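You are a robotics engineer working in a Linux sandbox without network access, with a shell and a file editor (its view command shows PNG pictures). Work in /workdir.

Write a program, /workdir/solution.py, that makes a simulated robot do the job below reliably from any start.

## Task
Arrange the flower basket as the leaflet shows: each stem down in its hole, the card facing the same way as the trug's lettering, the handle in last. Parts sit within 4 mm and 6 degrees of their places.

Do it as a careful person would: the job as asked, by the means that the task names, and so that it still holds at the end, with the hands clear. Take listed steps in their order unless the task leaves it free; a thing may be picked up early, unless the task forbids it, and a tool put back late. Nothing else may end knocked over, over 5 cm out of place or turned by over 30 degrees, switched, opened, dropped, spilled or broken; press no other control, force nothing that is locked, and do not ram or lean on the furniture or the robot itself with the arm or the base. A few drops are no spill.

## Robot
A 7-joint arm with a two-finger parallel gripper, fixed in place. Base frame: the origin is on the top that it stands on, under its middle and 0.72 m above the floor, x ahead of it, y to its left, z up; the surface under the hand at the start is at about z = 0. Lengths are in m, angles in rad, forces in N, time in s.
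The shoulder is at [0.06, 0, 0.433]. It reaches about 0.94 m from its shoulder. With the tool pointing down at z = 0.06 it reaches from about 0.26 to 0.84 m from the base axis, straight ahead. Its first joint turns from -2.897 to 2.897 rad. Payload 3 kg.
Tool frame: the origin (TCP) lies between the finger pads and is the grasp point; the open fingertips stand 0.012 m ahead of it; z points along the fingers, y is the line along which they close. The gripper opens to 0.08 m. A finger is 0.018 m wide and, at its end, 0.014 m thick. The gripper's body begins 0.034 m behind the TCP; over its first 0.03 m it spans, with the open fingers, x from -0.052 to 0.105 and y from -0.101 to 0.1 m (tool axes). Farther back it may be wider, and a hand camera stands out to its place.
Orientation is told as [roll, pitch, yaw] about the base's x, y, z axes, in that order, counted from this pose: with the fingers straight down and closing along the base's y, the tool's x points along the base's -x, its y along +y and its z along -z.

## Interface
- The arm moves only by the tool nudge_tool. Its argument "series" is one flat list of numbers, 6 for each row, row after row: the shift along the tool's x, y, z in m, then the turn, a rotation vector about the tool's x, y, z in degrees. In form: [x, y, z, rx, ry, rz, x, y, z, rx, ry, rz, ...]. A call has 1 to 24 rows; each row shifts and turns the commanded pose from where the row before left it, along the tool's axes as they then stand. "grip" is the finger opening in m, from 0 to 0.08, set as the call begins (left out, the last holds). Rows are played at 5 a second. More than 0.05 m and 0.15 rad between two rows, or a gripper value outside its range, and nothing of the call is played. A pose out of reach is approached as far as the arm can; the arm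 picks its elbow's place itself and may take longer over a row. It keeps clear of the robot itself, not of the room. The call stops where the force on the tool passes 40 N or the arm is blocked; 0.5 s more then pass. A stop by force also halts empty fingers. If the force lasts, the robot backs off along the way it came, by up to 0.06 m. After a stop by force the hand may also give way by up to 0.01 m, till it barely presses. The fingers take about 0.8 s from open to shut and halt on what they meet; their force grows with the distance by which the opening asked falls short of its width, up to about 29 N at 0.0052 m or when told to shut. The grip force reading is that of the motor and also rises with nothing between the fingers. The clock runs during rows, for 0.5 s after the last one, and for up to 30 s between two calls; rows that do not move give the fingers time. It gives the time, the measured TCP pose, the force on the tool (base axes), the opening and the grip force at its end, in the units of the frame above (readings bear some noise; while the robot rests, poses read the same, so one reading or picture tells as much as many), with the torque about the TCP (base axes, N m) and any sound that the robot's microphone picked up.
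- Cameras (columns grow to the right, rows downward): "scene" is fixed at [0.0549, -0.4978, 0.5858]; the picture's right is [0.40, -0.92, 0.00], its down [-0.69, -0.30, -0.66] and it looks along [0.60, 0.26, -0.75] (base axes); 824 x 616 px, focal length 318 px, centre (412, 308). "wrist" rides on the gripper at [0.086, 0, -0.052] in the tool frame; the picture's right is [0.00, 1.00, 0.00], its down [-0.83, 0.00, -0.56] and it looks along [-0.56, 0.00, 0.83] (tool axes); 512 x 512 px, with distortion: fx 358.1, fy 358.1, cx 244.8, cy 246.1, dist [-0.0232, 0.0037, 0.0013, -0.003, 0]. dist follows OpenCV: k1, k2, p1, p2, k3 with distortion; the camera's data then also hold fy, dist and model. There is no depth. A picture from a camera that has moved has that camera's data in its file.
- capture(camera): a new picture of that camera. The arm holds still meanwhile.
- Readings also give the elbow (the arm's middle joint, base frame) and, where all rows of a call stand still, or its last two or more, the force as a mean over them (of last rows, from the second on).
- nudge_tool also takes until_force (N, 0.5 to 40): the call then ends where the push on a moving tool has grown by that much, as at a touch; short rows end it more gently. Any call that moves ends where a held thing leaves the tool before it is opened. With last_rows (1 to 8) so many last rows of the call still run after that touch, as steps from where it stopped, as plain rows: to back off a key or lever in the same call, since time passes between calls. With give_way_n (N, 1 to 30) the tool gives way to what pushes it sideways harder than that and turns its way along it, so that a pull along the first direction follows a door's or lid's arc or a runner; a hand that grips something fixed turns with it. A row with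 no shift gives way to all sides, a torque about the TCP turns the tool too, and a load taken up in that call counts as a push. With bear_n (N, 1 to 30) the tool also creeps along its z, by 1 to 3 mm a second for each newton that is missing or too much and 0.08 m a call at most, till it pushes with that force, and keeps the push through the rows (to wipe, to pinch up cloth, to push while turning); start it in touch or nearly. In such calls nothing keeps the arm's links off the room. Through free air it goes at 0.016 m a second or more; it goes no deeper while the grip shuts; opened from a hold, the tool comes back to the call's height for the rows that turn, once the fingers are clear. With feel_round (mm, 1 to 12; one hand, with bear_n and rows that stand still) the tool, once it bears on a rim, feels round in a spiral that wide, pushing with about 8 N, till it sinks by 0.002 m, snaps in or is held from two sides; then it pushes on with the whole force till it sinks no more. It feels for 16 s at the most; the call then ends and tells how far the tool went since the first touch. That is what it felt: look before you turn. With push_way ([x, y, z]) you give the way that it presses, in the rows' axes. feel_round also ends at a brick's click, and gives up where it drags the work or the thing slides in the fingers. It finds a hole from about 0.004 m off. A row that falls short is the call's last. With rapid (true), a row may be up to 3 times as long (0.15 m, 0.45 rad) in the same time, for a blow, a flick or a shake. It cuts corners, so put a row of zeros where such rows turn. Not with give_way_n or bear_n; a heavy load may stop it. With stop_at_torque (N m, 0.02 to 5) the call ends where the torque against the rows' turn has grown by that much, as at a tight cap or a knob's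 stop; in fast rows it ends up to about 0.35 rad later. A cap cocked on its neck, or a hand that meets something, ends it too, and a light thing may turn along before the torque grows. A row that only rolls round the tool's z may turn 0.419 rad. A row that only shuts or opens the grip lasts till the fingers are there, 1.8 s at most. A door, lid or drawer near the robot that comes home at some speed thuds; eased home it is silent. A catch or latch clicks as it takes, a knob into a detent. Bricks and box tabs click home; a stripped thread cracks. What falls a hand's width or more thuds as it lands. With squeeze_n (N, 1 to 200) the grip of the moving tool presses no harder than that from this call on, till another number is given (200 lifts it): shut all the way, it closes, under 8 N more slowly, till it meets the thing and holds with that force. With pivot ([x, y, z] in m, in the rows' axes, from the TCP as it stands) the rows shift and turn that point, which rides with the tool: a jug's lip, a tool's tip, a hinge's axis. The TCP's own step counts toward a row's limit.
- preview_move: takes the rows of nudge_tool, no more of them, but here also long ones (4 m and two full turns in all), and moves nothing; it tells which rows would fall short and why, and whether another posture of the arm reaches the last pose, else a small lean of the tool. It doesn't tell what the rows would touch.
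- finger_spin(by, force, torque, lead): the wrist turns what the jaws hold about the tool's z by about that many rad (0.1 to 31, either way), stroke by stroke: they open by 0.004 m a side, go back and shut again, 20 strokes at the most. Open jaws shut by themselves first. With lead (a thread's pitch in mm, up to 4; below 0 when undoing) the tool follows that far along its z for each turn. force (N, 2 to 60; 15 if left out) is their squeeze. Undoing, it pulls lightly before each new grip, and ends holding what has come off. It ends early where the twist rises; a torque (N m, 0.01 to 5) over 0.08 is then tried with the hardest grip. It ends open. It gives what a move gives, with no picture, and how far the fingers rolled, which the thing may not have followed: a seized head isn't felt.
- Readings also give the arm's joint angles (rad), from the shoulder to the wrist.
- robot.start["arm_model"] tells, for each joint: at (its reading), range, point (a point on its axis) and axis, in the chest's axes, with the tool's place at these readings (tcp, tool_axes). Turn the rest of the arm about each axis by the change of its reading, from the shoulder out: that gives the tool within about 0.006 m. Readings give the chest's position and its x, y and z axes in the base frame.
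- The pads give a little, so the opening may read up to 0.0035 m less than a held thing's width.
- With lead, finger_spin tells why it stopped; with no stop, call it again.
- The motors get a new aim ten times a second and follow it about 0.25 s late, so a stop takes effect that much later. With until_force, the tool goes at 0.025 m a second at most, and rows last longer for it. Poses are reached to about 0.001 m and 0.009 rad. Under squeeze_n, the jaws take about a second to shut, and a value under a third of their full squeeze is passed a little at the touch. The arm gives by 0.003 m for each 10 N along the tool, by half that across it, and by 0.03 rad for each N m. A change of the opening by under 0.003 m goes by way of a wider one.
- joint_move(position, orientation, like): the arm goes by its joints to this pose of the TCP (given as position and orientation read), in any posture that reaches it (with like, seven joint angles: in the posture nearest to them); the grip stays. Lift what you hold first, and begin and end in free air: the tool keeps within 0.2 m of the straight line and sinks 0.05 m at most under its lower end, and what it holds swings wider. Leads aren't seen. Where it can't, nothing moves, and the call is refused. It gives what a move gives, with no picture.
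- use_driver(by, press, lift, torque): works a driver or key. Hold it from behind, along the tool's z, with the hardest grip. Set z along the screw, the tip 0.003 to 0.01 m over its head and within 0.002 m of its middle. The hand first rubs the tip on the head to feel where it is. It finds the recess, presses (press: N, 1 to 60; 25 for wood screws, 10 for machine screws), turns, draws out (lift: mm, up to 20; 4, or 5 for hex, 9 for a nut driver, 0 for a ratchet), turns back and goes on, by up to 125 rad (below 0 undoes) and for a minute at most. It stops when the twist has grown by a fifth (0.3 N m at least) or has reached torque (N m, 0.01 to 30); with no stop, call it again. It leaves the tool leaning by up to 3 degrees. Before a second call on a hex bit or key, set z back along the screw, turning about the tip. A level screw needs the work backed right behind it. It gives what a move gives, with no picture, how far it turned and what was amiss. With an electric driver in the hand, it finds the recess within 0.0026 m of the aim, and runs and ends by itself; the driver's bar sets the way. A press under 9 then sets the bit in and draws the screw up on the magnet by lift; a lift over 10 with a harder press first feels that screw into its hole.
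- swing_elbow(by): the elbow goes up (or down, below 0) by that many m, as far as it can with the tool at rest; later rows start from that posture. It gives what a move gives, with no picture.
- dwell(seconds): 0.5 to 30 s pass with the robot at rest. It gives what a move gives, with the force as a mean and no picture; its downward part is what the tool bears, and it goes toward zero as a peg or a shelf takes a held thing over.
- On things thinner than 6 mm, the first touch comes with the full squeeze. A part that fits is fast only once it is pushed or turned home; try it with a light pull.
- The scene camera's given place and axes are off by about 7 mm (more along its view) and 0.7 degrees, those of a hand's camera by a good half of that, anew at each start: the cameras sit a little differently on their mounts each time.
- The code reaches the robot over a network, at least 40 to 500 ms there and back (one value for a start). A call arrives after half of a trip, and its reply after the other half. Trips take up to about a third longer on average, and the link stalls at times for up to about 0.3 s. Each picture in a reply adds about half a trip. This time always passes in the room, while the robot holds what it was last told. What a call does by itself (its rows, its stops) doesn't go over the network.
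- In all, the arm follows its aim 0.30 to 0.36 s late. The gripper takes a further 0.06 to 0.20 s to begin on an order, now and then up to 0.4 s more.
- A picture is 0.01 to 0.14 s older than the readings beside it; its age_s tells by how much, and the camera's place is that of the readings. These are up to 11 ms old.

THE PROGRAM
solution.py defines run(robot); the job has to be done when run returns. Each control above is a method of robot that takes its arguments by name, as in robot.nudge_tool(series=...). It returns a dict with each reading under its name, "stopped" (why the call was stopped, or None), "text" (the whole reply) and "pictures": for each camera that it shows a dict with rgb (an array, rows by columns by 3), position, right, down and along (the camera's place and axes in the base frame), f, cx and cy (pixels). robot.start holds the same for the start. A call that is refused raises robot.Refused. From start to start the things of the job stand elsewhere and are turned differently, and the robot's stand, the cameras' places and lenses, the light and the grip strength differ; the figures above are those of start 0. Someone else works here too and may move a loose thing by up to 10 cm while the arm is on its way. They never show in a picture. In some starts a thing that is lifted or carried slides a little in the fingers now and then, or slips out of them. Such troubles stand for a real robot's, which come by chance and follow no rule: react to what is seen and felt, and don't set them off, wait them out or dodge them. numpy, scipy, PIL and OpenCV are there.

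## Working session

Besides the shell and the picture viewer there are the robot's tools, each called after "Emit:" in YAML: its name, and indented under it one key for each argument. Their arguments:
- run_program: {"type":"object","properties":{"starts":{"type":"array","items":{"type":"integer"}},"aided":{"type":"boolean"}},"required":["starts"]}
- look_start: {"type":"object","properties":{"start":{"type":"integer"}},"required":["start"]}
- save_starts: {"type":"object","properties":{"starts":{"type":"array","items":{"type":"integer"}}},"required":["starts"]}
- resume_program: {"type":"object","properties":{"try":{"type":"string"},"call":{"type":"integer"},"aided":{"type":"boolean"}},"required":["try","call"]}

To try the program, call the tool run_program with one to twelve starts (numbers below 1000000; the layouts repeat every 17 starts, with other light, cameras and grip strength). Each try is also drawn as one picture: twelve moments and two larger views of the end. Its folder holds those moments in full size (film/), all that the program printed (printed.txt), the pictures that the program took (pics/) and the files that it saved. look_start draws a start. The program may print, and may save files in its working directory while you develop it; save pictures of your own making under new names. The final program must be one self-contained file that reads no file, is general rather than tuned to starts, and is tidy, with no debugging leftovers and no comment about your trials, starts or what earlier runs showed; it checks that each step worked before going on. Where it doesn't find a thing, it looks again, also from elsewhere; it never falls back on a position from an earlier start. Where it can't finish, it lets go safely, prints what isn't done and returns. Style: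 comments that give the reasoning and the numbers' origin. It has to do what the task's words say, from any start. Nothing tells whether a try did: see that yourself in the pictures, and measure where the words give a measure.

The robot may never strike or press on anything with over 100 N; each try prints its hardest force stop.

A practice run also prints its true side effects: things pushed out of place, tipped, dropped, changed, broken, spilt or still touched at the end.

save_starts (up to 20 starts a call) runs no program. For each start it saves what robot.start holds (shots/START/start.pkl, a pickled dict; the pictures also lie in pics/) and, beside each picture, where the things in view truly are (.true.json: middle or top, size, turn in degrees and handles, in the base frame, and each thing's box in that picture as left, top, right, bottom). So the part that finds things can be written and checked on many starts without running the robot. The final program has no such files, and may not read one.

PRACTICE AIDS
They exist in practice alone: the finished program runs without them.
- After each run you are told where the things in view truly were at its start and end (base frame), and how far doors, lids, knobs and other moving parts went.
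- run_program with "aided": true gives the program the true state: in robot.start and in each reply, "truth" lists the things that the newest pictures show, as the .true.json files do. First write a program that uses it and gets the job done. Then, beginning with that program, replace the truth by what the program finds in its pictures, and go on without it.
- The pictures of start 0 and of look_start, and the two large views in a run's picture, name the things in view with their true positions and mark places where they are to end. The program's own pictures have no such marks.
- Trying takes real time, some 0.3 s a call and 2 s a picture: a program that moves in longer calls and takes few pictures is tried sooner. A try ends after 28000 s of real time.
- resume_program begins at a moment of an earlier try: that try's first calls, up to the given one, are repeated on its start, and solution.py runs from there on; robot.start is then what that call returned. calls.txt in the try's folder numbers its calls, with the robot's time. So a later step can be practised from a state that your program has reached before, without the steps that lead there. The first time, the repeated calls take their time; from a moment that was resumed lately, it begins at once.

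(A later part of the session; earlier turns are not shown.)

Emit:
run_program:
  starts: [4,7,0,1,3,5,6,11]
  aided: true

```text
start 4: the program ran to its end; ended at 333 s after 157 calls; force stops 0; side effects: none; picture: runs/016_start4/film.png
truly, at the start (base frame, m): blue wooden trug middle [0.554, -0.09, 0.025], turned -54.0 degrees; green foam brick middle [0.703, -0.426, 0.037], turned -29.0 degrees; red chenille rose middle [0.308, -0.069, 0.015], turned -68.0 degrees; red chenille rose middle [0.47, 0.124, 0.015], turned 155.0 degrees; pink chenille rose middle [0.222, -0.002, 0.01], turned 55.0 degrees; pink chenille rose middle [0.538, 0.081, 0.015], turned -144.0 degrees; white chenille daisy middle [0.327, 0.086, 0.02], turned -125.0 degrees; white chenille daisy middle [0.376, 0.254, 0.012], turned -172.0 degrees; chenille lavender sprig middle [0.337, 0.204, 0.081], turned -45.0 degrees; chenille lavender sprig middle [0.408, 0.132, 0.081], turned -45.0 degrees; chenille sunflower middle [0.372, -0.167, 0.015], turned 102.0 degrees; greeting card pick middle [0.74, -0.357, 0.045], turned -29.0 degrees; cane handle middle [0.763, -0.316, 0.109], turned -29.0 degrees; basket leaflet middle [0.642, 0.161, 0.133], turned -45.0 degrees; flower board middle [0.32, 0.115, 0.017], turned -45.0 degrees
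truly, at the end (base frame, m): blue wooden trug middle [0.554, -0.09, 0.025], turned -54.0 degrees; green foam brick middle [0.703, -0.426, 0.037], turned -29.0 degrees; red chenille rose middle [0.156, -0.166, 0.015], turned -20.0 degrees; red chenille rose middle [0.47, 0.124, 0.015], turned 155.0 degrees; pink chenille rose middle [0.222, -0.002, 0.01], turned 55.0 degrees; pink chenille rose middle [0.39, -0.318, 0.015], turned 60.0 degrees; white chenille daisy middle [0.327, 0.086, 0.02], turned -125.0 degrees; white chenille daisy middle [0.376, 0.254, 0.012], turned -172.0 degrees; chenille lavender sprig middle [0.337, 0.204, 0.081], turned -45.0 degrees; chenille lavender sprig middle [0.408, 0.132, 0.081], turned -45.0 degrees; chenille sunflower middle [0.372, -0.167, 0.015], turned 102.0 degrees; greeting card pick middle [0.74, -0.357, 0.045], turned -29.0 degrees; cane handle middle [0.763, -0.316, 0.109], turned -29.0 degrees; handle board middle [0.729, -0.377, 0.018], turned -29.0 degrees
undone 12 cpu 41 calls 157

start 7: the program ran to its end; ended at 318 s after 168 calls; force stops 0; side effects: none; picture: runs/016_start7/film.png
truly, at the start (base frame, m): blue wooden trug middle [0.392, 0.15, 0.025], turned 78.0 degrees; green foam brick middle [0.271, -0.216, 0.037], turned 65.0 degrees; red chenille rose middle [0.248, 0.536, 0.023], turned -1.0 degrees; red chenille rose middle [0.163, 0.524, 0.015], turned 40.0 degrees; pink chenille rose middle [0.212, 0.339, 0.015], turned 49.0 degrees; pink chenille rose middle [0.183, 0.134, 0.015], turned -42.0 degrees; white chenille daisy middle [0.195, 0.414, 0.011], turned -51.0 degrees; white chenille daisy middle [0.264, 0.193, 0.012], turned -30.0 degrees; chenille lavender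 sprig middle [0.408, 0.535, 0.081], turned -86.0 degrees; chenille lavender sprig middle [0.413, 0.434, 0.081], turned -86.0 degrees; chenille sunflower middle [0.293, 0.442, 0.036], turned -54.0 degrees; greeting card pick middle [0.352, -0.18, 0.045], turned -104.0 degrees; cane handle middle [0.398, -0.191, 0.109], turned -104.0 degrees; basket leaflet middle [0.568, 0.26, 0.133], turned -90.0 degrees
truly, at the end (base frame, m): blue wooden trug middle [0.392, 0.15, 0.025], turned 78.0 degrees; green foam brick middle [0.271, -0.216, 0.037], turned 65.0 degrees; red chenille rose middle [0.068, 0.517, 0.015], turned -177.0 degrees; red chenille rose middle [0.084, 0.355, 0.01], turned -148.0 degrees; pink chenille rose middle [0.212, 0.339, 0.015], turned 49.0 degrees; pink chenille rose middle [0.183, 0.134, 0.015], turned -42.0 degrees; white chenille daisy middle [0.195, 0.414, 0.011], turned -51.0 degrees; white chenille daisy middle [0.264, 0.193, 0.012], turned -30.0 degrees; chenille lavender sprig middle [0.408, 0.535, 0.081], turned -86.0 degrees; chenille lavender sprig middle [0.413, 0.434, 0.081], turned -86.0 degrees; chenille sunflower middle [0.293, 0.442, 0.036], turned -54.0 degrees; greeting card pick middle [0.352, -0.18, 0.045], turned -104.0 degrees; cane handle middle [0.398, -0.191, 0.109], turned -104.0 degrees; folded lilac baby t-shirt middle [0.117, 0.859, 0.03], turned -89.0 degrees
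undone 12 cpu 44 calls 168

start 0: the program ran to its end; ended at 333 s after 167 calls; force stops 0; side effects: basket pink is still touched; picture: runs/016_start0/film.png
truly, at the start (base frame, m): blue wooden trug middle [0.238, -0.425, 0.025], turned 6.0 degrees; green foam brick middle [0.205, -0.728, 0.037], turned -72.0 degrees; red chenille rose middle [0.465, -0.087, 0.01], turned -11.0 degrees; red chenille rose middle [0.356, -0.046, 0.023], turned 171.0 degrees; pink chenille rose middle [0.152, -0.256, 0.009], turned -171.0 degrees; pink chenille rose middle [0.431, -0.47, 0.015], turned -39.0 degrees; white chenille daisy middle [0.218, -0.119, 0.02], turned -5.0 degrees; white chenille daisy middle [0.415, -0.268, 0.012], turned -25.0 degrees; chenille lavender sprig middle [0.383, -0.094, 0.081], turned -90.0 degrees; chenille lavender sprig middle [0.382, -0.195, 0.081], turned -90.0 degrees; chenille sunflower middle [0.401, 0.038, 0.015], turned -99.0 degrees; greeting card pick middle [0.279, -0.703, 0.045], turned -72.0 degrees; cane handle middle [0.324, -0.688, 0.109], turned -72.0 degrees; basket leaflet middle [0.568, -0.34, 0.133], turned -90.0 degrees
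truly, at the end (base frame, m): blue wooden trug middle [0.238, -0.425, 0.025], turned 6.0 degrees; red chenille rose middle [0.451, -0.179, 0.01], turned 0.0 degrees; pink chenille rose middle [0.044, -0.364, 0.015], turned -61.0 degrees; pink chenille rose middle [0.035, -0.547, 0.289], turned -88.0 degrees; white chenille daisy middle [0.218, -0.119, 0.02], turned -5.0 degrees; chenille lavender sprig middle [0.383, -0.094, 0.081], turned -90.0 degrees; chenille lavender sprig middle [0.382, -0.195, 0.081], turned -90.0 degrees; chenille sunflower middle [0.401, 0.038, 0.015], turned -99.0 degrees
EXC Trouble('dev cap')
undone 12 cpu 50 calls 168

start 1: the program ran to its end; ended at 334 s after 152 calls; force stops 0; side effects: basket pink is still touched; picture: runs/016_start1/film.png
truly, at the start (base frame, m): blue wooden trug middle [0.363, 0.003, 0.025], turned -51.0 degrees; green foam brick middle [0.619, -0.2, 0.037], turned 107.0 degrees; red chenille rose middle [0.196, 0.021, 0.015], turned -34.0 degrees; red chenille rose middle [0.317, 0.316, 0.01], turned 13.0 degrees; pink chenille rose middle [0.301, -0.043, 0.015], turned 89.0 degrees; pink chenille rose middle [0.206, 0.442, 0.015], turned -111.0 degrees; white chenille daisy middle [0.39, 0.206, 0.012], turned -170.0 degrees; white chenille daisy middle [0.203, 0.114, 0.016], turned -50.0 degrees; chenille lavender sprig middle [0.196, 0.346, 0.081], turned -45.0 degrees; chenille lavender sprig middle [0.266, 0.273, 0.081], turned -45.0 degrees; chenille sunflower middle [0.124, 0.398, 0.019], turned -156.0 degrees; greeting card pick middle [0.688, -0.155, 0.045], turned -74.0 degrees; cane handle middle [0.733, -0.142, 0.109], turned -74.0 degrees; flower board middle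 [0.179, 0.257, 0.017], turned -45.0 degrees; basket leaflet middle [0.5, 0.302, 0.133], turned -45.0 degrees
truly, at the end (base frame, m): blue wooden trug middle [0.363, 0.003, 0.025], turned -51.0 degrees; green foam brick middle [0.619, -0.2, 0.037], turned 107.0 degrees; red chenille rose middle [0.196, 0.021, 0.015], turned -34.0 degrees; red chenille rose middle [0.317, 0.316, 0.01], turned 13.0 degrees; pink chenille rose middle [0.301, -0.043, 0.015], turned 89.0 degrees; pink chenille rose middle [0.409, -0.309, 0.273], turned 20.0 degrees; white chenille daisy middle [0.39, 0.206, 0.012], turned -170.0 degrees; white chenille daisy middle [0.203, 0.114, 0.016], turned -50.0 degrees; chenille sunflower middle [0.124, 0.398, 0.019], turned -156.0 degrees; greeting card pick middle [0.688, -0.155, 0.045], turned -74.0 degrees; cane handle middle [0.733, -0.142, 0.109], turned -74.0 degrees; handle board middle [0.666, -0.162, 0.018], turned -74.0 degrees
EXC Trouble('dev cap')
undone 12 cpu 38 calls 153

start 3: the program ran to its end; ended at 333 s after 147 calls; force stops 0; side effects: none; picture: runs/016_start3/film.png
truly, at the start (base frame, m): blue wooden trug middle [0.225, 0.383, 0.025], turned 1.0 degrees; green foam brick middle [0.281, -0.063, 0.037], turned 115.0 degrees; red chenille rose middle [0.254, 0.49, 0.015], turned 53.0 degrees; red chenille rose middle [0.141, 0.818, 0.015], turned 175.0 degrees; pink chenille rose middle [0.394, 0.478, 0.015], turned 128.0 degrees; pink chenille rose middle [0.194, 0.711, 0.023], turned 66.0 degrees; white chenille daisy middle [0.168, 0.474, 0.012], turned -136.0 degrees; white chenille daisy middle [0.175, 0.292, 0.017], turned 15.0 degrees; chenille lavender sprig middle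 [0.388, 0.707, 0.081], turned -91.0 degrees; chenille lavender sprig middle [0.384, 0.606, 0.081], turned -91.0 degrees; chenille sunflower middle [0.205, 0.573, 0.019], turned -25.0 degrees; greeting card pick middle [0.329, 0.019, 0.045], turned -71.0 degrees; cane handle middle [0.373, 0.034, 0.109], turned -71.0 degrees
truly, at the end (base frame, m): blue wooden trug middle [0.225, 0.383, 0.025], turned 1.0 degrees; green foam brick middle [0.281, -0.063, 0.037], turned 115.0 degrees; red chenille rose middle [0.042, 0.535, 0.015], turned -180.0 degrees; red chenille rose middle [0.141, 0.818, 0.015], turned 175.0 degrees; pink chenille rose middle [0.394, 0.478, 0.015], turned 128.0 degrees; pink chenille rose middle [0.196, 0.715, 0.023], turned 66.0 degrees; white chenille daisy middle [0.168, 0.474, 0.012], turned -136.0 degrees; white chenille daisy middle [0.175, 0.292, 0.017], turned 15.0 degrees; chenille lavender sprig middle [0.388, 0.707, 0.081], turned -91.0 degrees; chenille lavender sprig middle [0.384, 0.606, 0.081], turned -91.0 degrees; chenille sunflower middle [0.205, 0.573, 0.019], turned -25.0 degrees; greeting card pick middle [0.329, 0.019, 0.045], turned -71.0 degrees; cane handle middle [0.373, 0.034, 0.109], turned -71.0 degrees; flower board middle [0.312, 0.658, 0.017], turned -91.0 degrees
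EXC Trouble('dev cap')
undone 12 cpu 41 calls 148

start 5: the program ran to its end; ended at 355 s after 168 calls; force stops 0; side effects: none; picture: runs/016_start5/film.png
truly, at the start (base frame, m): blue wooden trug middle [0.12, 0.366, 0.025], turned 175.0 degrees; green foam brick middle [0.279, 0.043, 0.037], turned -71.0 degrees; red chenille rose middle [0.259, 0.546, 0.023], turned -180.0 degrees; red chenille rose middle [0.195, 0.286, 0.015], turned 40.0 degrees; pink chenille rose middle [0.352, 0.458, 0.015], turned 44.0 degrees; pink chenille rose middle [0.322, 0.282, 0.015], turned -68.0 degrees; white chenille daisy middle [0.198, 0.711, 0.015], turned -148.0 degrees; white chenille daisy middle [0.167, 0.594, 0.016], turned -113.0 degrees; chenille lavender sprig middle [0.377, 0.657, 0.081], turned -98.0 degrees; chenille lavender sprig middle [0.362, 0.557, 0.081], turned -98.0 degrees; chenille sunflower middle [0.416, 0.743, 0.019], turned -82.0 degrees; greeting card pick middle [0.353, 0.068, 0.045], turned -71.0 degrees; cane handle middle [0.397, 0.084, 0.109], turned -71.0 degrees; handle board middle [0.331, 0.061, 0.018], turned -71.0 degrees; basket leaflet middle [0.565, 0.473, 0.133], turned -87.0 degrees
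truly, at the end (base frame, m): blue wooden trug middle [0.12, 0.366, 0.025], turned 175.0 degrees; green foam brick middle [0.279, 0.043, 0.037], turned -71.0 degrees; red chenille rose middle [0.04, 0.506, 0.015], turned -120.0 degrees; red chenille rose middle [0.041, 0.71, 0.01], turned -120.0 degrees; pink chenille rose middle [0.011, 0.616, 0.015], turned -90.0 degrees; pink chenille rose middle [0.318, 0.338, 0.015], turned 150.0 degrees; white chenille daisy middle [0.198, 0.711, 0.015], turned -148.0 degrees; white chenille daisy middle [0.166, 0.591, 0.015], turned -113.0 degrees; chenille lavender sprig middle [0.377, 0.657, 0.081], turned -98.0 degrees; chenille lavender sprig middle [0.362, 0.557, 0.081], turned -98.0 degrees; chenille sunflower middle [0.416, 0.743, 0.019], turned -82.0 degrees; greeting card pick middle [0.353, 0.068, 0.045], turned -71.0 degrees; cane handle middle [0.397, 0.084, 0.109], turned -71.0 degrees; basket leaflet middle [0.565, 0.473, 0.133], turned -87.0 degrees; handle board middle [0.331, 0.061, 0.018], turned -71.0 degrees; flower board middle [0.296, 0.616, 0.017], turned -98.0 degrees
EXC Trouble('dev cap')
undone 12 cpu 46 calls 169

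start 6: the program ran to its end; ended at 316 s after 153 calls; force stops 0; side effects: none; picture: runs/016_start6/film.png
truly, at the start (base frame, m): blue wooden trug middle [0.388, -0.034, 0.025], turned -139.0 degrees; green foam brick middle [0.462, -0.111, 0.029], turned 54.0 degrees; red chenille rose middle [0.484, 0.255, 0.015], turned -25.0 degrees; red chenille rose middle [0.542, 0.317, 0.015], turned -85.0 degrees; pink chenille rose middle [0.458, 0.155, 0.023], turned 53.0 degrees; pink chenille rose middle [0.341, 0.057, 0.015], turned 45.0 degrees; white chenille daisy middle [0.713, 0.35, 0.012], turned -122.0 degrees; white chenille daisy middle [0.758, 0.288, 0.016], turned 103.0 degrees; chenille lavender sprig middle [0.727, 0.152, 0.081], turned -137.0 degrees; chenille lavender sprig middle [0.651, 0.085, 0.081], turned -137.0 degrees; chenille sunflower middle [0.556, 0.029, 0.015], turned 86.0 degrees; greeting card pick middle [0.121, -0.236, 0.045], turned -136.0 degrees; cane handle middle [0.154, -0.27, 0.109], turned -136.0 degrees
truly, at the end (base frame, m): blue wooden trug middle [0.388, -0.034, 0.025], turned -139.0 degrees; green foam brick middle [0.462, -0.111, 0.029], turned 54.0 degrees; red chenille rose middle [0.315, 0.251, 0.009], turned -113.0 degrees; red chenille rose middle [0.412, 0.305, 0.015], turned 120.0 degrees; pink chenille rose middle [0.515, 0.343, 0.015], turned -179.0 degrees; pink chenille rose middle [0.341, 0.057, 0.015], turned 45.0 degrees; white chenille daisy middle [0.713, 0.35, 0.012], turned -122.0 degrees; white chenille daisy middle [0.758, 0.288, 0.016], turned 103.0 degrees; chenille lavender sprig middle [0.727, 0.152, 0.081], turned -137.0 degrees; chenille lavender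 sprig middle [0.651, 0.085, 0.081], turned -137.0 degrees; chenille sunflower middle [0.556, 0.029, 0.015], turned 86.0 degrees; greeting card pick middle [0.121, -0.236, 0.045], turned -136.0 degrees; cane handle middle [0.154, -0.27, 0.109], turned -136.0 degrees; flower board middle [0.639, 0.173, 0.017], turned -137.0 degrees
undone 12 cpu 41 calls 153

start 11: the program ran to its end; ended at 334 s after 142 calls; force stops 0; side effects: none; picture: runs/016_start11/film.png
truly, at the start (base frame, m): blue wooden trug middle [0.433, -0.015, 0.025], turned -133.0 degrees; green foam brick middle [0.211, -0.317, 0.037], turned -144.0 degrees; red chenille rose middle [0.779, 0.233, 0.023], turned -112.0 degrees; red chenille rose middle [0.333, 0.081, 0.015], turned -59.0 degrees; pink chenille rose middle [0.783, 0.361, 0.015], turned 134.0 degrees; pink chenille rose middle [0.403, 0.103, 0.015], turned -121.0 degrees; white chenille daisy middle [0.461, 0.16, 0.016], turned 75.0 degrees; white chenille daisy middle [0.593, 0.081, 0.016], turned 144.0 degrees; chenille lavender sprig middle [0.736, 0.199, 0.081], turned -134.0 degrees; chenille lavender sprig middle [0.665, 0.127, 0.081], turned -134.0 degrees; chenille sunflower middle [0.531, -0.062, 0.015], turned 145.0 degrees; greeting card pick middle [0.308, -0.322, 0.045], turned -117.0 degrees; cane handle middle [0.35, -0.344, 0.109], turned -117.0 degrees; flower board middle [0.646, 0.214, 0.017], turned -134.0 degrees
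truly, at the end (base frame, m): blue wooden trug middle [0.433, -0.015, 0.025], turned -133.0 degrees; green foam brick middle [0.211, -0.317, 0.037], turned -144.0 degrees; red chenille rose middle [0.777, 0.23, 0.023], turned -112.0 degrees; red chenille rose middle [0.304, 0.266, 0.015], turned 150.0 degrees; pink chenille rose middle [0.783, 0.361, 0.015], turned 134.0 degrees; pink chenille rose middle [0.499, 0.442, 0.01], turned 143.0 degrees; white chenille daisy middle [0.461, 0.16, 0.016], turned 75.0 degrees; white chenille daisy middle [0.593, 0.081, 0.016], turned 144.0 degrees; chenille lavender sprig middle [0.736, 0.199, 0.081], turned -134.0 degrees; chenille lavender sprig middle [0.665, 0.127, 0.081], turned -134.0 degrees; chenille sunflower middle [0.531, -0.062, 0.015], turned 145.0 degrees; greeting card pick middle [0.308, -0.322, 0.045], turned -117.0 degrees; cane handle middle [0.35, -0.344, 0.109], turned -117.0 degrees; flower board middle [0.646, 0.214, 0.017], turned -134.0 degrees
EXC Trouble('dev cap')
undone 12 cpu 39 calls 143
```

```bash
cd /workdir; for k in 4 7 0 1 3 5 6 11; do echo "== $k"; grep "TRY\|gripped\|LIFTED\|OK\|MISHAP\|no grip\|left the" runs/016_start$k/log.txt | sed -E 's/^\[[^]]*\] //; s/ z\[[^]]*\]//g; s/<[a-z ]* \[([^]]*)\] /<\1 /; s/  +/ /g; s/stopped (nudge_tool|joint_move).*left the tool.*/LEFT-\1/' | awk '/^TRY/{printf "\n"} {printf "%s | ",$0}' | cut -c1-290; echo; done
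```

```text
== 4

TRY 0.017 6 <0.538 0.081 0.015 err[ 0.1 0.3 -0. ] dtilt0> tool z [ 0. -0. -1.] y [-0.58 0.81 -0. ] | gripped 0.0193 0.018 | LIFTED 0.0193 <0.537 0.082 0.126 err[ 4.1 -4. -1. ] dtilt-1> | OK 0.017 6 | 
TRY 0.015 14 < 0.308 -0.069 0.015 err[ 0.4 -0.4 -0.1] dtilt0> tool z [-0.26 0.66 -0.71] y [0.93 0.37 0. ] | gripped 0.0152 0.018 | LIFTED 0.0151 < 0.309 -0.07 0.054 err[4. 2.3 2. ] dtilt4> | OK 0.015 14 | 
TRY 0.0195 4 < 0.226 -0.172 0.015 err[-0.1 0.1 -0.1] dtilt0> tool z [-0.71 -0.03 -0.71] y [-0.05 1. 0. ] | no grip 0.0001 | MISHAP the fingers did not get the red rose 0.0195 4 | 
TRY 0.015 4 < 0.403 -0.337 0.015 err[-0.1 -0.5 -0. ] dtilt0> tool z [-0. 0. -1.] y [-0.87 0.5 0. ] | gripped 0.0159 0.018 | LIFTED 0.016 < 0.404 -0.337 0.055 err[-3.4 1.7 6.2] dtilt10> | OK 0.015 4 | 
TRY 0.0195 8 < 0.385 -0.28 0.015 err[-0. -0.8 -0. ] dtilt0> tool z [-0. 0. -1.] y [ 0.87 -0.5 -0. ] | gripped 0.0138 0.018 | LIFTED 0.0124 < 0.385 -0.279 0.055 err[-4. 2.4 10.5] dtilt17> | OK 0.0195 8 | 
TRY 0.015 8 < 0.384 -0.279 0.01 err[-0.6 -0.5 0.1] dtilt-1> tool z [ 0.33 0.11 -0.94] y [-0.84 0.49 -0.24] | gripped 0.0178 0.018 | LIFTED 0.0137 < 0.384 -0.279 0.049 err[-7.6 0.5 9.3] dtilt15> | OK 0.015 8 | 
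TRY 0.017 6 < 0.386 -0.319 0.015 err[ 0.5 -0.4 0. ] dtilt-0> tool z [ 0. -0. -1.] y [ 0.87 -0.49 0. ] | gripped 0.0161 0.018 | LIFTED 0.0147 < 0.385 -0.318 0.055 err[-3.6 1.7 10.5] dtilt14> | OK 0.017 6 | 
TRY 0.015 14 < 0.387 -0.317 0.015 err[ 0.2 -0.8 -0. ] dtilt0> tool z [-0. 0. -1.] y [-0.87 0.49 0. ] | gripped 0.0131 0.018 |  LEFT-nudge_tool | MISHAP the pink rose slipped out 0.015 14 | 

== 7

TRY 0.015 4 <0.246 0.535 0.023 err[-1.8 -0.5 -0. ] dtilt0> tool z [ 0.5 -0. -0.87] y [0.01 1. 0. ] | gripped 0.0207 0.018 | LIFTED 0.0206 <0.244 0.537 0.133 err[-2.5 5.5 0.2] dtilt3> | OK 0.015 4 | 
TRY 0.0195 8 <0.163 0.523 0.015 err[-0.2 -0.5 0.1] dtilt-0> tool z [-0.19 -0.17 -0.97] y [-0.66 0.75 -0. ] | gripped 0.0132 0.018 | LIFTED 0.0113 <0.163 0.525 0.055 err[0.3 5.5 9.8] dtilt15> |  LEFT-nudge_tool | MISHAP the red rose slipped out 0.0195 8 | 
TRY 0.015 8 <0.039 0.535 0.01 err[-1.4 -0.3 -0. ] dtilt-1> tool z [-0. 0.24 -0.97] y [-0. 0.97 0.24] | gripped 0.0136 0.018 |  LEFT-nudge_tool | MISHAP the red rose slipped out 0.015 8 | 
TRY 0.017 6 <0.04 0.537 0.01 err[-0.1 -1. 0. ] dtilt-1> tool z [-0.01 0.24 -0.97] y [ 0.03 -0.97 -0.24] | gripped 0.0162 0.018 |  LEFT-nudge_tool | MISHAP the red rose slipped out 0.017 6 | 
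TRY 0.015 14 <0.04 0.537 0.01 err[ 0.2 -1.2 0.3] dtilt-1> tool z [-0.01 0.24 -0.97] y [ 0.02 -0.97 -0.24] | gripped 0.0141 0.018 | LIFTED 0.011 <0.04 0.537 0.05 err[-0.6 -6.1 10.2] dtilt14> | OK 0.015 14 | 
TRY 0.0195 4 <0.067 0.507 0.01 err[ 0.2 -0.6 -0. ] dtilt-1> tool z [-0. 0.24 -0.97] y [-0.02 0.97 0.24] | gripped 0.0167 0.018 |  LEFT-nudge_tool | MISHAP the red rose slipped out 0.0195 4 | 
TRY 0.015 4 <0.067 0.509 0.01 err[-0.9 -1. 1. ] dtilt-1> tool z [-0.01 0.24 -0.97] y [ 0.03 -0.97 -0.24] | no grip 0.0213 | MISHAP the fingers did not get the red rose 0.015 4 | 
TRY 0.0195 8 <0.067 0.512 0.01 err[-0.7 -0.4 0.1] dtilt-1> tool z [-0.01 0.24 -0.97] y [-0.04 0.97 0.24] | gripped 0.016 0.018 |  LEFT-nudge_tool | MISHAP the red rose slipped out 0.0195 8 | 

== 0

TRY 0.0195 4 < 0.464 -0.088 0.01 err[-0.9 -0.9 0.2] dtilt-1> tool z [ 0.06 0.23 -0.97] y [0.25 0.94 0.24] | gripped 0.0186 0.018 |  LEFT-nudge_tool |  LEFT-nudge_tool | MISHAP the red rose slipped out 0.0195 4 | 
TRY 0.015 4 < 0.356 -0.047 0.023 err[-0.2 -1.1 -0.1] dtilt-0> tool z [ 0.26 -0.04 -0.97] y [-0.14 -0.99 -0. ] | no grip 0.0224 | MISHAP the fingers did not get the red rose 0.015 4 | 
TRY 0.0195 8 < 0.431 -0.47 0.015 err[ 0. -0.3 0.1] dtilt-0> tool z [ 0.2 -0.16 -0.97] y [-0.62 -0.78 0. ] | gripped 0.0146 0.018 | LIFTED 0.0128 < 0.431 -0.469 0.125 err[0.8 4.5 7.1] dtilt12> | OK 0.0195 8 | 
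TRY 0.015 8 < 0.152 -0.257 0.01 err[-0.5 -1.1 1.2] dtilt-1> tool z [ 0.17 0.52 -0.84] y [ 0.74 -0.63 -0.24] | gripped 0.0178 0.018 | LIFTED 0.0178 < 0.151 -0.256 0.05 err[ 3.4 -1.5 -1.2] dtilt-6> | OK 0.015 8 | 
TRY 0.017 6 < 0.465 -0.085 0.015 err[-1.5 -0.7 -0.1] dtilt-0> tool z [ 0. 0. -1.] y [0.25 0.97 0. ] | gripped 0.0165 0.018 | LIFTED 0.0164 < 0.466 -0.084 0.125 err[-1. -3.1 5. ] dtilt8> |  LEFT-nudge_tool | MISHAP the red rose slipped out 0.017 6 | 
TRY 0.015 14 < 0.356 -0.044 0.023 err[ 0.1 -0.6 -0.1] dtilt0> tool z [ 0.26 -0.04 -0.97] y [ 0.14 0.99 -0. ] | gripped 0.0148 0.018 | LIFTED 0.0148 <0.356 0.081 0.125 err[-3. -3.3 -0.8] dtilt-1> | OK 0.015 14 | 
TRY 0.0195 4 < 0.042 -0.549 0.015 err[ 0.4 -1.2 -0.1] dtilt0> tool z [-0. 0.26 -0.97] y [1. 0. 0.] | gripped 0.0171 0.018 |  LEFT-nudge_tool | MISHAP the pink rose slipped out 0.0195 4 | 
TRY 0.015 4 < 0.039 -0.546 0.01 err[-0. -1.2 -0.1] dtilt-1> tool z [-0.26 0.23 -0.94] y [-0.97 -0.1 0.24] |  job.hand.pick(th,*found); note('LIFTED',job.arm.width,_vs(Thing(th.kind,job.arm.tool@inverse(job.hand.grasp)))) | 

== 1

TRY 0.015 4 <0.205 0.442 0.015 err[-0.6 -0.1 -0.1] dtilt0> tool z [-0.09 -0.24 -0.97] y [-0.93 0.36 -0. ] | no grip 0.0212 | MISHAP the fingers did not get the pink rose 0.015 4 | 
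TRY 0.0195 8 <0.205 0.437 0.011 err[-0.2 -0.5 0.6] dtilt-1> tool z [-0.23 0.09 -0.97] y [ 0.9 -0.35 -0.24] | gripped 0.0123 0.018 |  LEFT-nudge_tool | MISHAP the pink rose slipped out 0.0195 8 | 
TRY 0.015 8 <0.2 0.44 0.015 err[-0.9 -0.3 0. ] dtilt-0> tool z [-0.1 -0.24 -0.97] y [-0.93 0.38 0. ] | gripped 0.0171 0.018 | LIFTED 0.0166 <0.2 0.442 0.055 err[ 4.2 -1.3 0.6] dtilt1> | OK 0.015 8 | 
TRY 0.017 6 < 0.331 -0.246 0.015 err[-0.8 -0.4 -0.1] dtilt0> tool z [-0. 0. -1.] y [-0.86 0.5 0. ] | gripped 0.0165 0.018 | LIFTED 0.0149 < 0.33 -0.247 0.053 err[-3.6 1.6 7.9] dtilt12> | OK 0.017 6 | 
TRY 0.015 14 < 0.351 -0.26 0.015 err[-0.2 -0.2 -0.1] dtilt0> tool z [-0. 0. -1.] y [ 0.87 -0.5 -0. ] | no grip 0 | MISHAP the fingers did not get the pink rose 0.015 14 | 
TRY 0.0195 4 < 0.402 -0.27 0.017 err[-1.1 -2.3 2.4] dtilt-14> tool z [ 0.2 0.5 -0.84] y [-0.97 -0.02 -0.24] | no grip 0 | MISHAP the fingers did not get the pink rose 0.0195 4 | 
TRY 0.015 4 < 0.403 -0.269 0.015 err[-0.5 -0.7 -0.1] dtilt0> tool z [-0.03 0.26 -0.97] y [ 0.99 0.1 -0. ] | gripped 0.0207 0.018 | LIFTED 0.0207 < 0.402 -0.269 0.055 err[-4.7 -0.7 2.8] dtilt5> | OK 0.015 4 | 
TRY 0.0195 8 < 0.406 -0.31 0.015 err[-0.3 -0.4 -0.1] dtilt0> tool z [-0. 0. -1.] y [-0.86 0.51 0. ] |  job.hand.pick(th,*found); note('LIFTED',job.arm.width,_vs(Thing(th.kind,job.arm.tool@inverse(job.hand.grasp)))) | 

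== 3

TRY 0.015 8 <0.253 0.49 0.015 err[-0.7 0.4 0.1] dtilt-0> tool z [ 0. -0. -1.] y [-0.8 0.6 -0. ] | gripped 0.0174 0.018 | LIFTED 0.0174 <0.254 0.49 0.123 err[-1. 6.6 1.5] dtilt3> | OK 0.015 8 | 
TRY 0.017 6 <0.045 0.531 0.015 err[-1.1 0.2 -0.1] dtilt0> tool z [-0. -0. -1.] y [ 0.01 1. -0. ] | gripped 0.0188 0.018 | LIFTED 0.0188 <0.045 0.531 0.055 err[-0.9 -3.7 0.8] dtilt1> | OK 0.017 6 | 
TRY 0.015 14 <0.042 0.531 0.015 err[-0.2 0. -0. ] dtilt0> tool z [-0. -0. -1.] y [-0.01 -1. 0. ] | gripped 0.0127 0.018 | LIFTED 0.0098 <0.043 0.532 0.056 err[ 0.5 -5.4 13.5] dtilt17> | OK 0.015 14 | 
TRY 0.0195 4 <0.042 0.528 0.01 err[-0.2 0.1 0. ] dtilt-1> tool z [ 0. 0.24 -0.97] y [0. 0.97 0.24] | gripped 0.0161 0.018 |  LEFT-nudge_tool | MISHAP the red rose slipped out 0.0195 4 | 
TRY 0.015 4 <0.042 0.531 0.015 err[-0.4 -0.3 0. ] dtilt-0> tool z [ 0. 0. -1.] y [0.01 1. 0. ] | gripped 0.0209 0.018 | LIFTED 0.0209 <0.041 0.531 0.053 err[-0.5 -4.3 0.2] dtilt1> | OK 0.015 4 | 
TRY 0.0195 8 <0.043 0.53 0.015 err[-1.4 -0.5 -0. ] dtilt0> tool z [-0. -0. -1.] y [-0. -1. 0.] | gripped 0.0144 0.018 |  LEFT-nudge_tool | MISHAP the red rose slipped out 0.0195 8 | 
TRY 0.015 8 <0.043 0.534 0.015 err[-1.4 -0.4 -0.1] dtilt0> tool z [ 0. -0. -1.] y [-0.01 1. -0. ] | gripped 0.0159 0.018 | LIFTED 0.0144 <0.043 0.532 0.053 err[-0.9 -4.6 10.1] dtilt18> | OK 0.015 8 | 
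TRY 0.017 6 <0.041 0.531 0.015 err[-1.2 -0.3 0. ] dtilt-0> tool z [-0. 0. -1.] y [ 0.01 -1. -0. ] |  job.hand.pick(th,*found); note('LIFTED',job.arm.width,_vs(Thing(th.kind,job.arm.tool@inverse(job.hand.grasp)))) |  LEFT-nudge_tool | 

== 5

TRY 0.015 14 <0.259 0.546 0.023 err[-0.4 -0.3 -0.1] dtilt0> tool z [-0.26 -0. -0.97] y [-0.01 1. -0. ] | gripped 0.0144 0.018 | LIFTED 0.0144 <0.258 0.546 0.134 err[-0.2 -4.1 1. ] dtilt1> | OK 0.015 14 | 
TRY 0.0195 4 <0.195 0.286 0.015 err[-0.5 -0.4 -0. ] dtilt-0> tool z [-0.2 -0.17 -0.97] y [ 0.65 -0.76 0. ] | gripped 0.0166 0.018 | LIFTED 0.0169 <0.224 0.313 0.113 err[-3.3 0.8 5. ] dtilt10> |  LEFT-joint_move | MISHAP the red rose slipped out 0.0195 4 | 
TRY 0.015 4 <0.352 0.458 0.015 err[-0.2 -0. 0. ] dtilt-0> tool z [ 0. -0. -1.] y [-0.7 0.72 -0. ] | gripped 0.02 0.018 | LIFTED 0.02 <0.352 0.458 0.054 err[-0.4 5.7 1. ] dtilt3> | OK 0.015 4 | 
TRY 0.0195 8 <0.322 0.282 0.015 err[-0.4 0.1 -0. ] dtilt-0> tool z [ 0.1 -0.24 -0.97] y [-0.93 -0.37 0. ] | gripped 0.0139 0.018 | LIFTED 0.0118 <0.337 0.298 0.122 err[1.8 4.3 7.8] dtilt12> | OK 0.0195 8 | 
TRY 0.015 8 <0.037 0.714 0.01 err[-0.7 -1.4 0.3] dtilt-1> tool z [ 0.17 -0.17 -0.97] y [ 0.7 -0.67 0.24] | gripped 0.0181 0.018 | LIFTED 0.0138 <0.038 0.716 0.051 err[-5.1 5.5 11.9] dtilt17> | MISHAP there is no room to set the red rose down as it is held 0.015 8 | 
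TRY 0.017 6 <0.013 0.556 0.015 err[-0.4 -0.3 -0.1] dtilt0> tool z [ 0. -0. -1.] y [-0.86 0.52 -0. ] | gripped 0.0167 0.018 | LIFTED 0.0154 <0.014 0.557 0.056 err[ 3.5 -1.5 7.7] dtilt12> | OK 0.017 6 | 
TRY 0.015 14 <0.011 0.649 0.015 err[ 0.1 -0.4 -0. ] dtilt0> tool z [-0.01 0.26 -0.97] y [-1. -0.03 -0. ] | gripped 0.0149 0.018 | LIFTED 0.0148 <0.011 0.649 0.054 err[ 7.2 0.1 -1. ] dtilt-1> | OK 0.015 14 | 
TRY 0.0195 4 <0.316 0.338 0.015 err[ 0. 0.4 -0.1] dtilt0> tool z [-0. -0. -1.] y [ 0.5 0.86 -0. ] | gripped 0.0145 0.018 |  job.hand.pick(th,*found); note('LIFTED',job.arm.width,_vs(Thing(th.kind,job.arm.tool@inverse(job.hand.grasp)))) | 

== 6

TRY 0.0195 4 <0.542 0.317 0.015 err[0.4 0.1 0.1] dtilt-0> tool z [ 0.02 -0.26 -0.97] y [-1. -0.08 0. ] | gripped 0.014 0.018 | LIFTED 0.0142 <0.543 0.318 0.056 err[2.9 2.6 6.6] dtilt11> | OK 0.0195 4 | 
TRY 0.015 4 <0.484 0.255 0.015 err[ 0.2 -0.1 0.1] dtilt-0> tool z [-0. -0. -1.] y [ 0.42 0.91 -0. ] | gripped 0.017 0.018 | LIFTED 0.017 <0.485 0.255 0.054 err[0.8 4.5 1.3] dtilt4> | OK 0.015 4 | 
TRY 0.0195 8 <0.458 0.154 0.023 err[-0.1 -0.8 0.1] dtilt-0> tool z [ 0. -0. -1.] y [-0.8 0.61 -0. ] | gripped 0.0144 0.018 | LIFTED 0.0143 <0.457 0.154 0.135 err[-5.6 0.3 8.4] dtilt16> | OK 0.0195 8 | 
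TRY 0.015 8 <0.432 0.365 0.015 err[-0.5 -0.2 -0.1] dtilt0> tool z [-0.26 0.02 -0.97] y [ 0.08 1. -0. ] | gripped 0.0178 0.018 | LIFTED 0.0157 <0.432 0.365 0.055 err[ 2.8 -5.3 7.9] dtilt16> | OK 0.015 8 | 
TRY 0.017 6 <0.352 0.19 0.015 err[-0.1 -0.5 -0.1] dtilt0> tool z [-0.71 0.01 -0.71] y [ 0.01 1. -0. ] | no grip 0 | MISHAP the fingers did not get the red rose 0.017 6 | 
TRY 0.015 14 <0.296 0.181 0.007 err[-0.5 -1. -1.9] dtilt-1> tool z [-0.35 0.03 -0.94] y [ 0.59 -0.77 -0.25] | gripped 0.0147 0.018 | LIFTED 0.0147 <0.294 0.18 0.046 err[ 5.2 -11.3 -4.6] dtilt-3> | OK 0.015 14 | 
TRY 0.0195 4 <0.509 0.436 0.015 err[ 0.1 -0.2 0. ] dtilt-0> tool z [ 0.22 0.14 -0.97] y [-0.55 0.84 0. ] | gripped 0.0147 0.018 | LIFTED 0.0147 <0.509 0.434 0.055 err[ 0.3 -3.7 6. ] dtilt9> | OK 0.0195 4 | 
TRY 0.015 4 <0.317 0.248 0.01 err[-0.1 -0.6 1.3] dtilt-1> tool z [-0.54 -0.03 -0.84] y [-0.43 0.87 0.24] | no grip 0.0222 | MISHAP the fingers did not get the red rose 0.015 4 | 

== 11

TRY 0.015 14 <0.333 0.081 0.015 err[-0.3 0.4 0. ] dtilt-0> tool z [-0.26 0.43 -0.87] y [ 0.85 0.52 -0. ] | gripped 0.0123 0.018 | LIFTED 0.0115 <0.395 0.08 0.088 err[ 8.2 -4.5 7.2] dtilt12> | OK 0.015 14 | 
TRY 0.0195 4 <0.403 0.103 0.015 err[-0.1 0.2 0. ] dtilt-0> tool z [-0.13 -0.22 -0.97] y [-0.86 0.51 0. ] | gripped 0.0162 0.018 |  LEFT-nudge_tool | MISHAP the pink rose slipped out 0.0195 4 | 
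TRY 0.015 4 <0.398 0.1 0.015 err[ 0.1 0.4 -0. ] dtilt0> tool z [ 0. -0. -1.] y [ 0.85 -0.53 0. ] | no grip 0.0213 | MISHAP the fingers did not get the pink rose 0.015 4 | 
TRY 0.0195 8 <0.395 0.102 0.015 err[-0.1 0.4 0.1] dtilt-0> tool z [-0.14 -0.22 -0.97] y [-0.85 0.52 0. ] | gripped 0.0132 0.018 | LIFTED 0.0124 <0.395 0.103 0.054 err[4.5 0.5 6.8] dtilt11> | OK 0.0195 8 | 
TRY 0.015 8 <0.404 0.341 0.015 err[-0.3 -0. -0.1] dtilt-0> tool z [ 0. 0. -1.] y [-0.86 -0.51 -0. ] | gripped 0.0169 0.018 | LIFTED 0.0169 <0.404 0.34 0.055 err[-2.9 -2. 0.3] dtilt1> | OK 0.015 8 | 
TRY 0.017 6 <0.529 0.363 0.01 err[-0.7 -0.2 0. ] dtilt-1> tool z [-0.01 0.24 -0.97] y [-0.03 0.97 0.24] | gripped 0.0164 0.018 |  LEFT-nudge_tool | MISHAP the pink rose slipped out 0.017 6 | 
TRY 0.015 14 <0.53 0.366 0.015 err[-0. 0.4 -0. ] dtilt-0> tool z [-0. 0. -1.] y [ 0.03 -1. -0. ] | gripped 0.0139 0.018 | LIFTED 0.0139 <0.53 0.366 0.054 err[ 0.9 -4.2 1.1] dtilt3> | OK 0.015 14 | 
TRY 0.0195 4 <0.444 0.372 0.015 err[-0.5 -0.1 -0.1] dtilt0> tool z [-0. -0. -1.] y [ 0.5 0.87 -0. ] |  job.hand.pick(th,*found); note('LIFTED',job.arm.width,_vs(Thing(th.kind,job.arm.tool@inverse(job.hand.grasp)))) | 
```

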